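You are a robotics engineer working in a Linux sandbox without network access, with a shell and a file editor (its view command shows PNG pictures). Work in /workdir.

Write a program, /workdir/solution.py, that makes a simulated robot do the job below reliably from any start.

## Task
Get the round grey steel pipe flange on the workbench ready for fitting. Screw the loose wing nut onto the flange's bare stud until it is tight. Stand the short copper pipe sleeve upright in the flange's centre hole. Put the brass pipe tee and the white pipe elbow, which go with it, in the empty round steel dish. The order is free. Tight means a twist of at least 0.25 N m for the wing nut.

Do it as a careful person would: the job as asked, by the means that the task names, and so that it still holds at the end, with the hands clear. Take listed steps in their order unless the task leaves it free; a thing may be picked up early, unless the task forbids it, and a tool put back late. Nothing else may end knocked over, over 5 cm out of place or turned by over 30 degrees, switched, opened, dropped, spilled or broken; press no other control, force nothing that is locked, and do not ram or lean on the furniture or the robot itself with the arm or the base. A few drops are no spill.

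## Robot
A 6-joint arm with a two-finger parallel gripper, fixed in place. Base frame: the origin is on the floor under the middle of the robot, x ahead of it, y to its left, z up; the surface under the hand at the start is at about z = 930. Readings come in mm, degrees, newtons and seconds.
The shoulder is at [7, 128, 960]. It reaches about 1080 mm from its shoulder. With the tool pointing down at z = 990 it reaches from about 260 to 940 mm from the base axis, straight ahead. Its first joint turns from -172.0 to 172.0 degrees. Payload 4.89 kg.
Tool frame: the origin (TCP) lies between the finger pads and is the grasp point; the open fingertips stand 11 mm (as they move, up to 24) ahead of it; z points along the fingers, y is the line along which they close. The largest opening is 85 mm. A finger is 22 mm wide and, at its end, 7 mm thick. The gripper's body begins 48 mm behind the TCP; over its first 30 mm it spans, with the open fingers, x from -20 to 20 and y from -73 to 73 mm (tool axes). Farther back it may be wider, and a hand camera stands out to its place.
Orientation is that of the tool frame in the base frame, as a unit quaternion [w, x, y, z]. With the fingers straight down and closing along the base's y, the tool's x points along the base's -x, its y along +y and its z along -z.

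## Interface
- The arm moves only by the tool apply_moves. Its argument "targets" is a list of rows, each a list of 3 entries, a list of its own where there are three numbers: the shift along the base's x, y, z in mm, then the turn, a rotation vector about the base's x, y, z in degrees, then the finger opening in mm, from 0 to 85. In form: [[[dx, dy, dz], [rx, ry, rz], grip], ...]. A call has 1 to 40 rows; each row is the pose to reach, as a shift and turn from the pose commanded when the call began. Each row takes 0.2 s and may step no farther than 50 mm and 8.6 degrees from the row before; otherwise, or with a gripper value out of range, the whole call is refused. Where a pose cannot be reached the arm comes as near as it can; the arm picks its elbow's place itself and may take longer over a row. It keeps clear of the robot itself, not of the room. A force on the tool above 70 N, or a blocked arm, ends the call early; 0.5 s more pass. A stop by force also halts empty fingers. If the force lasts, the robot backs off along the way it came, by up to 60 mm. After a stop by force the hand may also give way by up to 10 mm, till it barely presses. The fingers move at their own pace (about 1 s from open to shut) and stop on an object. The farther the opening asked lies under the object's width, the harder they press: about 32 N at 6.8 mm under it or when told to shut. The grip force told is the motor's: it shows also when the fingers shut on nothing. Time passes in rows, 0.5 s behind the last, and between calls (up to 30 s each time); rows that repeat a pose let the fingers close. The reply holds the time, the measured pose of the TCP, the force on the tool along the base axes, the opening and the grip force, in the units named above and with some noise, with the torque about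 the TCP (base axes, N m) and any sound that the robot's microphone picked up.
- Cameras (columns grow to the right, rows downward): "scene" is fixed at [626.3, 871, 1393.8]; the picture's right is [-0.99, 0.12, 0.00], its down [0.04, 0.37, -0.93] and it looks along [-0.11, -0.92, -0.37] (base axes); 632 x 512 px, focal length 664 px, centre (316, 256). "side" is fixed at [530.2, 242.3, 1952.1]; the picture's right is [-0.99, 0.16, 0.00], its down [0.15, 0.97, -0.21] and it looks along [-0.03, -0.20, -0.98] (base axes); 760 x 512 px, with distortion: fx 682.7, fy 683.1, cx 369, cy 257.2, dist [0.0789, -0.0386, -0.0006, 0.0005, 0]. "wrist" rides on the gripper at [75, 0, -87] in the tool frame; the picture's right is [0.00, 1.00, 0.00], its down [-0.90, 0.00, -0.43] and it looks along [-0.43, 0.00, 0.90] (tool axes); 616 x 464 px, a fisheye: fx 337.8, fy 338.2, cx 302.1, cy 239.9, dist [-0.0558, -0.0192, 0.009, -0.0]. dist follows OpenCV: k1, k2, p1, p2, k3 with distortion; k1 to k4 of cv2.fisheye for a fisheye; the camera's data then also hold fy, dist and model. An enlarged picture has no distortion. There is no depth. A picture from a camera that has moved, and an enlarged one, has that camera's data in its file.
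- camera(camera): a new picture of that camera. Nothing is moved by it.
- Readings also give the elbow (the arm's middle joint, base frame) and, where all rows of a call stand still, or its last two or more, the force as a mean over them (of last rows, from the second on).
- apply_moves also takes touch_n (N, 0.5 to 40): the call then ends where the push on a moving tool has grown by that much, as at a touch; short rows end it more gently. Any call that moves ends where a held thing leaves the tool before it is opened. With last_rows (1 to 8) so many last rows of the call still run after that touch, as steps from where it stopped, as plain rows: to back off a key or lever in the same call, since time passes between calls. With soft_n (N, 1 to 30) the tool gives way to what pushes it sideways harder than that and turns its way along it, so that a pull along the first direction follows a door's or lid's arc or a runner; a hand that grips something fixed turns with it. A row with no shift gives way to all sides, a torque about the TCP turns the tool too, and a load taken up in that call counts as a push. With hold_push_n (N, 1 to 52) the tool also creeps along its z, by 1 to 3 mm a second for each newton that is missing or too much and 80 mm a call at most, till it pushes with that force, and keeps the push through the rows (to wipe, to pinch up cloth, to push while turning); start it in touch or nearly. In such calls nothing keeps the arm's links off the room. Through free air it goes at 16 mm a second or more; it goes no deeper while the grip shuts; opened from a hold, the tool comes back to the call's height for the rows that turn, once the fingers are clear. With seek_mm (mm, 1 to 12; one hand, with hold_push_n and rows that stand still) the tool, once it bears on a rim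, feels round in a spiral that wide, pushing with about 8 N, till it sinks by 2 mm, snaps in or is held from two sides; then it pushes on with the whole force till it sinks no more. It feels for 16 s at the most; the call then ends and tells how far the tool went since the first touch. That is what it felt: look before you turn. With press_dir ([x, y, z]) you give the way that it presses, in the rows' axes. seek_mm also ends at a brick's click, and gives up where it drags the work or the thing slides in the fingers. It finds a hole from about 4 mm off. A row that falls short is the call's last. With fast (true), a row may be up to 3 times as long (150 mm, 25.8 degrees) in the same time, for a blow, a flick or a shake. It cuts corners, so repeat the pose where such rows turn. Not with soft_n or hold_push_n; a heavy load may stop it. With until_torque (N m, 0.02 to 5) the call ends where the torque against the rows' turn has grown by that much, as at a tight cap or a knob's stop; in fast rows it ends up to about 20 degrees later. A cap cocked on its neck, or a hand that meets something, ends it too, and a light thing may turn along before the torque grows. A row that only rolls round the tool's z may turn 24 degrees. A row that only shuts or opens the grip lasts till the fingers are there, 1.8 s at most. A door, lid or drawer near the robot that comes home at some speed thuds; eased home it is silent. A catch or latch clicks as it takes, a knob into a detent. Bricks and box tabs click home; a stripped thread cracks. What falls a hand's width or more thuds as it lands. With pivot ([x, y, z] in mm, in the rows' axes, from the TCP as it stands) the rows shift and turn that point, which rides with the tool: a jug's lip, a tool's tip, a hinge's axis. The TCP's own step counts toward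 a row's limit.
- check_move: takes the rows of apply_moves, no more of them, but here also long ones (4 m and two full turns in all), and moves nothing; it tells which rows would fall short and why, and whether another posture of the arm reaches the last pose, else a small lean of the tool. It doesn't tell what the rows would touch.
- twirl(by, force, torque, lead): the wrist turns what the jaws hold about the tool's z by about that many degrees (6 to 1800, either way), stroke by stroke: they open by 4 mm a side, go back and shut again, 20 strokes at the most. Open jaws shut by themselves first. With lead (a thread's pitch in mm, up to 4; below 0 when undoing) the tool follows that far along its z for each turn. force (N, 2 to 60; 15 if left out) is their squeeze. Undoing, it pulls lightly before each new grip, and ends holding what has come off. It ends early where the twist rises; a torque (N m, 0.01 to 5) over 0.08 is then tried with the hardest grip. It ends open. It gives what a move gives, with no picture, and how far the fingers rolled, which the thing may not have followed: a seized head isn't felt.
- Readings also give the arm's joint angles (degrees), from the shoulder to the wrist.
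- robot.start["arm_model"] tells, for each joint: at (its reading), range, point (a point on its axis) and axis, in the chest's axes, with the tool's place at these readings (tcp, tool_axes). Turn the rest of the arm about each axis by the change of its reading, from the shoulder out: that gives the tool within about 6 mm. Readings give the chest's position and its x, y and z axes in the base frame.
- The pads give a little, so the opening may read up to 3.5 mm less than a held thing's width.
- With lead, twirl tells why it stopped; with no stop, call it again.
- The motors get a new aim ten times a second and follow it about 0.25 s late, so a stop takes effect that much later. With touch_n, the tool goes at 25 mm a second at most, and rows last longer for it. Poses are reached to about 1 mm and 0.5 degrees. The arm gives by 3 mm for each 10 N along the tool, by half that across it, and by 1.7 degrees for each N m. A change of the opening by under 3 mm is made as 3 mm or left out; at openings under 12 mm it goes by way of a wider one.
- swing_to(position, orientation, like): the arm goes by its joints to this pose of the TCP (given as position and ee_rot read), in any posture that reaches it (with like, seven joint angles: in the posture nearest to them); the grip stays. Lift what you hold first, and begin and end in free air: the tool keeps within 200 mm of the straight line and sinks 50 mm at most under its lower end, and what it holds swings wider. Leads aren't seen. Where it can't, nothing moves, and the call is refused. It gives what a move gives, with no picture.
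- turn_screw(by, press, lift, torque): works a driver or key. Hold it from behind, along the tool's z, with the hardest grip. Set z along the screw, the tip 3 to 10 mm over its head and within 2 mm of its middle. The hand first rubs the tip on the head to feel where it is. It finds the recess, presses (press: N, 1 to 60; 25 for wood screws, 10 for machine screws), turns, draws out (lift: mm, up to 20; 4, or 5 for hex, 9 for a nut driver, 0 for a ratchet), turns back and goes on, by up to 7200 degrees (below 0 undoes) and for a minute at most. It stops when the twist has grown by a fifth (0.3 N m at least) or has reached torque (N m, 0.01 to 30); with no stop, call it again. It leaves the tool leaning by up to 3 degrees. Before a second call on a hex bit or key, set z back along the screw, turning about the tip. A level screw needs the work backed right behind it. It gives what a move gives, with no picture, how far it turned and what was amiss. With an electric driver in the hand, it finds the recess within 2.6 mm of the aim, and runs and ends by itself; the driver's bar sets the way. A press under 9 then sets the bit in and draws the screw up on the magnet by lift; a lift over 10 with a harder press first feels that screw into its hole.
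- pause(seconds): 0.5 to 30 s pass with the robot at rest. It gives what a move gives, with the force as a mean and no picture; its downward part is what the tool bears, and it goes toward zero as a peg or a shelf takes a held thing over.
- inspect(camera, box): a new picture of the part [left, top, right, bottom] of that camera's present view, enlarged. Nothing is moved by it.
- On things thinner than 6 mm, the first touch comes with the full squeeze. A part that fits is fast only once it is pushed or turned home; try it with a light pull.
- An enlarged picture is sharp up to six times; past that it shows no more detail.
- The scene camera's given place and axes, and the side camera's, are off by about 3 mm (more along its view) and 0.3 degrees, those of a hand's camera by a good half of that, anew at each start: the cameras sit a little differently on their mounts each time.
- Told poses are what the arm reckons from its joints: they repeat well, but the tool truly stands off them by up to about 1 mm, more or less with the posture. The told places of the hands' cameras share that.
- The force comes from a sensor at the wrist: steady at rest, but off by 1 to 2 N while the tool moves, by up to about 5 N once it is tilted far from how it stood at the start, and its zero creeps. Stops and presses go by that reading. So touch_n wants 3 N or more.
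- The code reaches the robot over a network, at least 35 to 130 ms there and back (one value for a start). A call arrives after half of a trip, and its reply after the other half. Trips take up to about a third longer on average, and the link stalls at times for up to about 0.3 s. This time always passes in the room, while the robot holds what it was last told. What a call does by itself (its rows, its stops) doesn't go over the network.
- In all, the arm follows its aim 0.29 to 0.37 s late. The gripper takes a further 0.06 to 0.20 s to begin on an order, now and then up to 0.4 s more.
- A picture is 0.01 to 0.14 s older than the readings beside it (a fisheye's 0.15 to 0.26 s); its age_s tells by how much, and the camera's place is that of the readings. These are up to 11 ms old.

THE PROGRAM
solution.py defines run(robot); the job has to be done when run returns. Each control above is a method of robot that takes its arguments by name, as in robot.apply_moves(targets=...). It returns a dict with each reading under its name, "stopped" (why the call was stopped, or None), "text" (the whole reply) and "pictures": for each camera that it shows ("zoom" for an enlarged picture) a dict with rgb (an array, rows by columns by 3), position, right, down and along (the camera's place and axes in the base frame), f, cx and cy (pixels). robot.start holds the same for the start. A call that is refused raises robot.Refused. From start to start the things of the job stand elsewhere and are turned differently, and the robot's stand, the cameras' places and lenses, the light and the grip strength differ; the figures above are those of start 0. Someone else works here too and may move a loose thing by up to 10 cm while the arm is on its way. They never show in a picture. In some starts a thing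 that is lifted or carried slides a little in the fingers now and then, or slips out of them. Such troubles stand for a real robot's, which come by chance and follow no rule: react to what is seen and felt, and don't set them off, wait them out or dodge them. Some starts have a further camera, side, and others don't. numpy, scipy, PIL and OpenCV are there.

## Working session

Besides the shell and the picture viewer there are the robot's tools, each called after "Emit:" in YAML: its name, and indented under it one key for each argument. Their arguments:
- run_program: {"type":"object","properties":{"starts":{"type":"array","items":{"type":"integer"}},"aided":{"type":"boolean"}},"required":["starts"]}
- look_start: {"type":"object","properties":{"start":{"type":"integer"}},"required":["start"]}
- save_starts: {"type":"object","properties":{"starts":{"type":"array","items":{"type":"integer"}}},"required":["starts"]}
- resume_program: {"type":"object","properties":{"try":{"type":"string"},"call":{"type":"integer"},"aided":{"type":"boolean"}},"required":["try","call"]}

Start 0 reads:
time_s: 0.0
position: [402.1, 286.0, 1223.2]
ee_rot: [0.0, 0.001, 1.0, 0.0]
force: [0.0, 0.0, 0.0]
torque: [0.0, 0.0, 0.0]
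grip_width: 85.3
grasp_force: 0.1
joint angles: [22.4, -7.8, 0.0, 85.4, 77.6, 90.0, 22.5]
elbow: [3.9, -16.2, 1380.9]
chest position: [-0.0, 0.2, 960.1]
chest axes: [[1.0, -0.0004, 0.0], [0.0004, 1.0, 0.0], [0.0, 0.0, 1.0]]
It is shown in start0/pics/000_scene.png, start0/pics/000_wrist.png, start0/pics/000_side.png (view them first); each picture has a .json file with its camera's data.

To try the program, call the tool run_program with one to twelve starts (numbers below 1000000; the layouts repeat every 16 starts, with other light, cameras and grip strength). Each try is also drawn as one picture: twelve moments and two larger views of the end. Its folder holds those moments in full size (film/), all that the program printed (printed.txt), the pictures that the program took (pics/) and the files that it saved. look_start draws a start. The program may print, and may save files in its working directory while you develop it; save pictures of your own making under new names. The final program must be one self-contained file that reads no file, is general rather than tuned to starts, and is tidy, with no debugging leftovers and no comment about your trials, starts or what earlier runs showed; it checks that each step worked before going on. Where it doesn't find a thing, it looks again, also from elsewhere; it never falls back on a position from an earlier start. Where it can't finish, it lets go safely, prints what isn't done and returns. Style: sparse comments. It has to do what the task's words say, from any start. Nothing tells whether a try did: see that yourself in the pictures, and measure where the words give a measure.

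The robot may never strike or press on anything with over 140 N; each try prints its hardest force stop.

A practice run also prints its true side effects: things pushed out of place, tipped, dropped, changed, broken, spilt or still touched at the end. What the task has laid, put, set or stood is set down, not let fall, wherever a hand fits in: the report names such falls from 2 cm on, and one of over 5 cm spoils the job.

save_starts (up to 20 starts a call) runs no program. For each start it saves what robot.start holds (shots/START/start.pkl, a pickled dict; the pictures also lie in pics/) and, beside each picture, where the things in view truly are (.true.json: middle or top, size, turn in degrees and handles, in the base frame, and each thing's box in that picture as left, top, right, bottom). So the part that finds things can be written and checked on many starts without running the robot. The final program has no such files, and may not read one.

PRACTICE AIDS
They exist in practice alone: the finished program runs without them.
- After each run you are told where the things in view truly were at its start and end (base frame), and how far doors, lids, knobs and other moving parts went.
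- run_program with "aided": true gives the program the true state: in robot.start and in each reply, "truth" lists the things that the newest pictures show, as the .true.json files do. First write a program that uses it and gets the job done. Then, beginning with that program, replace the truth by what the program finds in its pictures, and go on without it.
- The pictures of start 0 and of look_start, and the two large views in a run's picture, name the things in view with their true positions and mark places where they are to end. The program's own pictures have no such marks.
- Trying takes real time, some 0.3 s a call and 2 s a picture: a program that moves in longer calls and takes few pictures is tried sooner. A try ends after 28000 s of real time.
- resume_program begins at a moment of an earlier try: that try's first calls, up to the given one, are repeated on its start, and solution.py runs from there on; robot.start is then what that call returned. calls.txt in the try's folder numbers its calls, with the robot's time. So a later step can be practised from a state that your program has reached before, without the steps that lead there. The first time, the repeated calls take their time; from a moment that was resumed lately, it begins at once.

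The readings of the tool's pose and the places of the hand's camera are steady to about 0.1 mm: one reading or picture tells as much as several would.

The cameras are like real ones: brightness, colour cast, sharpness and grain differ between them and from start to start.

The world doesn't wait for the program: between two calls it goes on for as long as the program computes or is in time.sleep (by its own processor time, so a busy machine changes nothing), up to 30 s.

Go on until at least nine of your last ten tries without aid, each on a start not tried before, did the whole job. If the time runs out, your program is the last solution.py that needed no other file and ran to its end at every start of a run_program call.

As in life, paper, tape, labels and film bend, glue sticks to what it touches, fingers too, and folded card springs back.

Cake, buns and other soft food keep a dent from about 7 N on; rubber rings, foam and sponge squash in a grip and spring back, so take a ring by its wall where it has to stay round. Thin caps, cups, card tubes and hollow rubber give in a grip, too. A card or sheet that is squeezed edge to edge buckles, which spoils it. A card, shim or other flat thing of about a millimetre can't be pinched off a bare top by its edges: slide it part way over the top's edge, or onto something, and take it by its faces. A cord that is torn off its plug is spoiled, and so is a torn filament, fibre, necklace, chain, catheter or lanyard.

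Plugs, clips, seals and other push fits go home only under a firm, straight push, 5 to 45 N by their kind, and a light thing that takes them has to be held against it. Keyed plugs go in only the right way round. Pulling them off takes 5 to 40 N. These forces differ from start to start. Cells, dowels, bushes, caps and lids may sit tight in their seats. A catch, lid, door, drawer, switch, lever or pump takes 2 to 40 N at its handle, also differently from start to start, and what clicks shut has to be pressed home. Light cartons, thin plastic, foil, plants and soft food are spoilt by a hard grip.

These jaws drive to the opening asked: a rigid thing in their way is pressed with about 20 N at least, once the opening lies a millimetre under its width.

```bash
cd /workdir; ls -laR . | head -50; cat start0/pics/*.json; nproc; python3 -c "import numpy, scipy, cv2, PIL, sys; print(sys.version, numpy.__version__, scipy.__version__, cv2.__version__)"
```

```text
.:
total 16
drwxr-xr-x  4 agent agent 4096 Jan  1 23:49 .
drwxr-xr-x 22 root  root  4096 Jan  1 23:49 ..
drwxr-xr-x  2 agent agent 4096 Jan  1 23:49 pics
drwxr-xr-x  3 agent agent 4096 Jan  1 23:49 start0

./pics:
total 8
drwxr-xr-x 2 agent agent 4096 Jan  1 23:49 .
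drwxr-xr-x 4 agent agent 4096 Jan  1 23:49 ..

./start0:
total 12
drwxr-xr-x 3 agent agent 4096 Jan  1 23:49 .
drwxr-xr-x 4 agent agent 4096 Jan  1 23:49 ..
drwxr-xr-x 2 agent agent 4096 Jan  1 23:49 pics

./start0/pics:
total 1336
drwxr-xr-x 2 agent agent   4096 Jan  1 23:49 .
drwxr-xr-x 3 agent agent   4096 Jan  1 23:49 ..
-rw-r--r-- 1 agent agent    196 Jan  1  1970 000_scene.json
-rw-r--r-- 1 agent agent 430624 Jan  1  1970 000_scene.png
-rw-r--r-- 1 agent agent    275 Jan  1  1970 000_side.json
-rw-r--r-- 1 agent agent 552188 Jan  1  1970 000_side.png
-rw-r--r-- 1 agent agent    268 Jan  1  1970 000_wrist.json
-rw-r--r-- 1 agent agent 356779 Jan  1  1970 000_wrist.png
{"position": [626.3, 871.0, 1393.8], "right": [-0.9932, 0.1165, 0.0], "down": [0.0433, 0.3688, -0.9285], "along": [-0.1082, -0.9222, -0.3714], "f": 664.1, "cx": 316.0, "cy": 256.0, "age_s": 0.044}{"position": [530.2, 242.3, 1952.1], "right": [-0.9878, 0.1559, 0.0], "down": [0.1525, 0.9663, -0.2073], "along": [-0.0323, -0.2047, -0.9783], "f": 682.7, "cx": 369.0, "cy": 257.2, "fy": 683.1, "dist": [0.0789, -0.0386, -0.0006, 0.0005, 0], "model": "radial", "age_s": 0.023}{"position": [327.1, 285.4, 1310.9], "right": [0.0021, 1.0, -0.0013], "down": [0.9037, -0.0013, 0.4283], "along": [0.4283, -0.002, -0.9037], "f": 337.8, "cx": 302.1, "cy": 239.9, "fy": 338.2, "dist": [-0.0558, -0.0192, 0.009, -0.0], "model": "fisheye", "age_s": 0.202}2
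3.13.15 (main, Aug  5 2026, 12:25:43) [GCC 15.3.0] 2.3.5 1.16.1 4.12.0
```

View /workdir/start0/pics/000_scene.png

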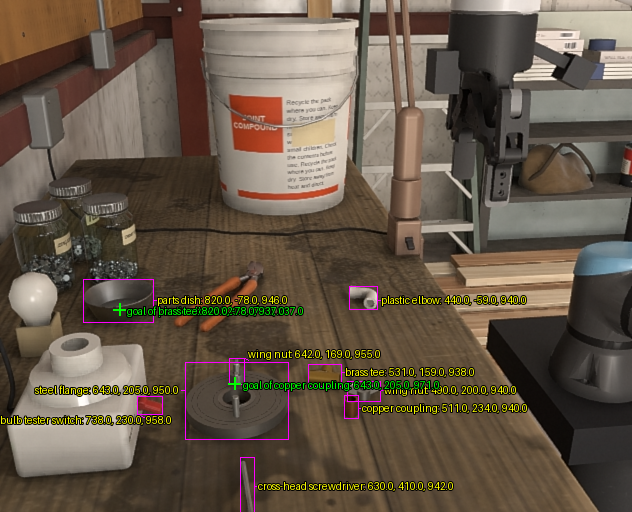

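View /workdir/start0/pics/000_wrist.png

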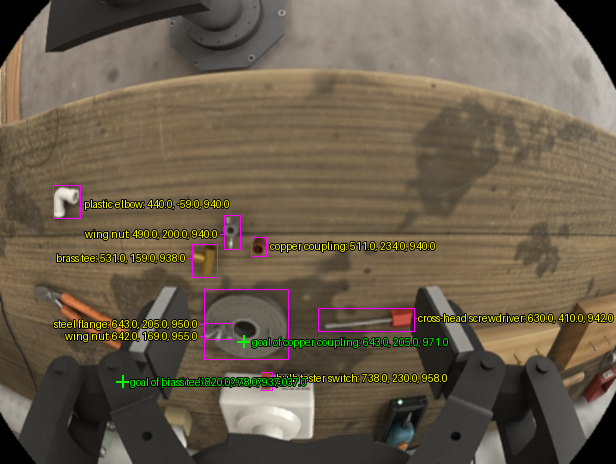

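View /workdir/start0/pics/000_side.png

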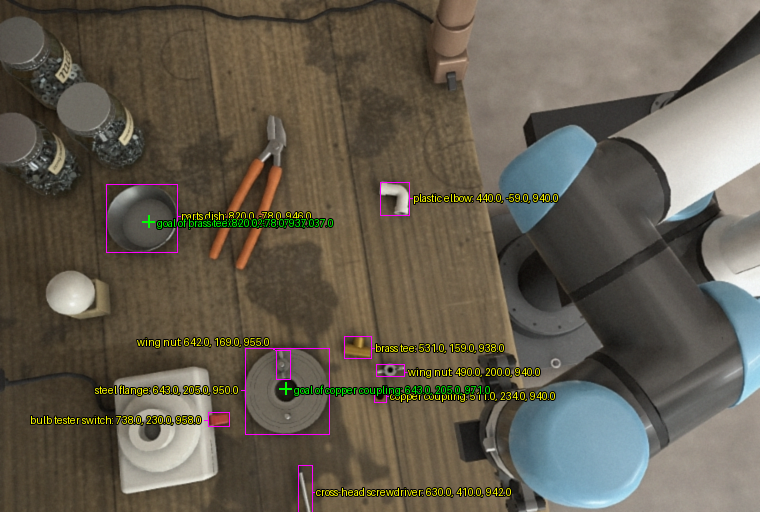

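Emit:
save_starts:
  starts: [0,1,2,3,4,5,6,7,8,9,10,11,12,13,14,15]

```text
shots/0: start.pkl, pics/000_scene.true.json, pics/000_wrist.true.json, pics/000_side.true.json
shots/1: start.pkl, pics/000_scene.true.json, pics/000_wrist.true.json, pics/000_side.true.json
shots/2: start.pkl, pics/000_scene.true.json, pics/000_wrist.true.json, pics/000_side.true.json
shots/3: start.pkl, pics/000_scene.true.json, pics/000_wrist.true.json, pics/000_side.true.json
shots/4: start.pkl, pics/000_scene.true.json, pics/000_wrist.true.json, pics/000_side.true.json
shots/5: start.pkl, pics/000_scene.true.json, pics/000_wrist.true.json, pics/000_side.true.json
shots/6: start.pkl, pics/000_scene.true.json, pics/000_wrist.true.json, pics/000_side.true.json
shots/7: start.pkl, pics/000_scene.true.json, pics/000_wrist.true.json, pics/000_side.true.json
shots/8: start.pkl, pics/000_scene.true.json, pics/000_wrist.true.json, pics/000_side.true.json
shots/9: start.pkl, pics/000_scene.true.json, pics/000_wrist.true.json, pics/000_side.true.json
shots/10: start.pkl, pics/000_scene.true.json, pics/000_wrist.true.json, pics/000_side.true.json
shots/11: start.pkl, pics/000_scene.true.json, pics/000_wrist.true.json, pics/000_side.true.json
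shots/12: start.pkl, pics/000_scene.true.json, pics/000_wrist.true.json, pics/000_side.true.json
shots/13: start.pkl, pics/000_scene.true.json, pics/000_wrist.true.json, pics/000_side.true.json
shots/14: start.pkl, pics/000_scene.true.json, pics/000_wrist.true.json, pics/000_side.true.json
shots/15: start.pkl, pics/000_scene.true.json, pics/000_wrist.true.json, pics/000_side.true.json
```

```bash
cd /workdir; ls shots/0 shots/0/pics; cat shots/0/pics/000_side.true.json; echo; python3 -c "
import pickle
d=pickle.load(open('shots/0/start.pkl','rb'))
for k,v in d.items():
    if k=='pictures':
        for c,p in v.items():
            print(c,{a:(b if a!='rgb' else b.shape) for a,b in p.items()})
    else: print(k,repr(v))
"
```

```text
shots/0:
pics
start.pkl

shots/0/pics:
000_scene.json
000_scene.png
000_scene.true.json
000_side.json
000_side.png
000_side.true.json
000_wrist.json
000_wrist.png
000_wrist.true.json
{"time_s": 0.0, "things": [{"name": "steel flange", "centre": [643.0, 205.0, 950.0], "size": [120.0, 114.0, 40.0], "yaw": -91.0, "tilt": 0, "foot_top_z": [930.0, 970.0], "box": [245, 348, 329, 434]}, {"name": "copper coupling", "centre": [511.0, 234.0, 940.0], "size": [16.0, 15.0, 21.0], "yaw": 148.0, "tilt": 0, "foot_top_z": [930.0, 951.0], "box": [374, 390, 386, 402]}, {"name": "plastic elbow", "centre": [440.0, -59.0, 940.0], "size": [50.0, 48.0, 24.0], "yaw": -107.0, "tilt": 0, "foot_top_z": [928.0, 952.0], "box": [380, 182, 409, 215]}, {"name": "parts dish", "centre": [820.0, -78.0, 946.0], "size": [104.0, 101.0, 31.0], "yaw": 161.0, "tilt": 0, "foot_top_z": [930.0, 961.0], "box": [106, 184, 177, 252]}, {"name": "brass tee", "centre": [531.0, 159.0, 938.0], "size": [38.0, 27.0, 16.0], "yaw": 163.0, "tilt": 0, "foot_top_z": [930.0, 946.0], "box": [344, 336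, 371, 358]}, {"name": "wing nut", "centre": [490.0, 200.0, 940.0], "size": [40.0, 16.0, 20.0], "yaw": 180.0, "tilt": 0, "foot_top_z": [930.0, 950.0], "box": [376, 364, 404, 376]}, {"name": "wing nut", "centre": [642.0, 169.0, 955.0], "size": [40.0, 16.0, 20.0], "yaw": -91.0, "tilt": 0, "foot_top_z": [945.0, 965.0], "box": [276, 350, 290, 379]}, {"name": "cross-head screwdriver", "centre": [630.0, 410.0, 942.0], "size": [200.0, 28.0, 24.0], "yaw": -85.0, "tilt": 0, "foot_top_z": [930.0, 954.0], "box": [298, 465, 312, 518]}, {"name": "bulb tester switch", "centre": [738.0, 230.0, 958.0], "handles": [[734.0, 230.0, 956.0]], "moves": "turns", "axis": [0.0, 1.0, 0.0], "pivot": [752.0, 230.0, 964.0], "now": -0.0, "shut_open": [0.0, 50.0], "box": [208, 412, 229, 426]}]}
stopped None
text 'time_s: 0.0\nposition: [402.1, 286.0, 1223.2]\nee_rot: [0.0, 0.001, 1.0, 0.0]\nforce: [0.0, 0.0, 0.0]\ntorque: [0.0, 0.0, 0.0]\ngrip_width: 85.3\ngrasp_force: 0.1\njoint angles: [22.4, -7.8, 0.0, 85.4, 77.6, 90.0, 22.5]\nelbow: [3.9, -16.2, 1380.9]\nchest position: [-0.0, 0.2, 960.1]\nchest axes: [[1.0, -0.0004, 0.0], [0.0004, 1.0, 0.0], [0.0, 0.0, 1.0]]'
time_s 0.0
position [402.1, 286.0, 1223.2]
ee_rot [0.0, 0.001, 1.0, 0.0]
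force [0.0, 0.0, 0.0]
torque [0.0, 0.0, 0.0]
grip_width 85.3
grasp_force 0.1
joint angles [22.4, -7.8, 0.0, 85.4, 77.6, 90.0, 22.5]
elbow [3.9, -16.2, 1380.9]
chest position [-0.0, 0.2, 960.1]
chest axes [[1.0, -0.0004, 0.0], [0.0004, 1.0, 0.0], [0.0, 0.0, 1.0]]
scene {'position': array([ 626.3,  871. , 1393.8]), 'right': array([-0.9932,  0.1165,  0.    ]), 'down': array([ 0.0433,  0.3688, -0.9285]), 'along': array([-0.1082, -0.9222, -0.3714]), 'f': 664.1, 'cx': 316.0, 'cy': 256.0, 'age_s': 0.044, 'rgb': (512, 632, 3)}
wrist {'position': array([ 327.1,  285.4, 1310.9]), 'right': array([ 0.0021,  1.    , -0.0013]), 'down': array([ 0.9037, -0.0013,  0.4283]), 'along': array([ 0.4283, -0.002 , -0.9037]), 'f': 337.8, 'cx': 302.1, 'cy': 239.9, 'fy': 338.2, 'dist': array([-0.0558, -0.0192,  0.009 , -0.    ]), 'model': 'fisheye', 'age_s': 0.202, 'rgb': (464, 616, 3)}
side {'position': array([ 530.2,  242.3, 1952.1]), 'right': array([-0.9878,  0.1559,  0.    ]), 'down': array([ 0.1525,  0.9663, -0.2073]), 'along': array([-0.0323, -0.2047, -0.9783]), 'f': 682.7, 'cx': 369.0, 'cy': 257.2, 'fy': 683.1, 'dist': array([ 0.0789, -0.0386, -0.0006,  0.0005,  0.    ]), 'model': 'radial', 'age_s': 0.023, 'rgb': (512, 760, 3)}
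arm_model {'at': [22.45, -7.79, 0.0, 85.37, 77.56, 90.0, 22.5], 'range': [[-170.0, 170.0], [-95.0, 112.0], [0.0, 0.0], [2.0, 164.0], [-66.0, 273.0], [-170.0, 170.0], [-175.0, 175.0]], 'point': [[60.0, 0.0, 0.0], [7.3, 127.5, 0.0], [7.3, 127.5, 0.0], [4.1, -15.5, 421.1], [357.9, 130.6, 505.4], [309.4, 248.0, 505.4], [401.8, 286.2, 405.4]], 'axis': [[0.0, 0.0, 1.0], [-0.3818, 0.9242, 0.0], [0.0, 0.0, 0.0], [-0.3818, 0.9242, 0.0], [0.3818, -0.9242, 0.0], [-0.9242, -0.3818, 0.0004], [-0.0004, -0.0001, -1.0]], 'slides': [False, False, False, False, False, False, False], 'tcp': [401.7, 286.2, 263.3], 'tool_axes': [[-1.0, 0.0009, 0.0004], [0.0009, 1.0, -0.0001], [-0.0004, -0.0001, -1.0]]}
```

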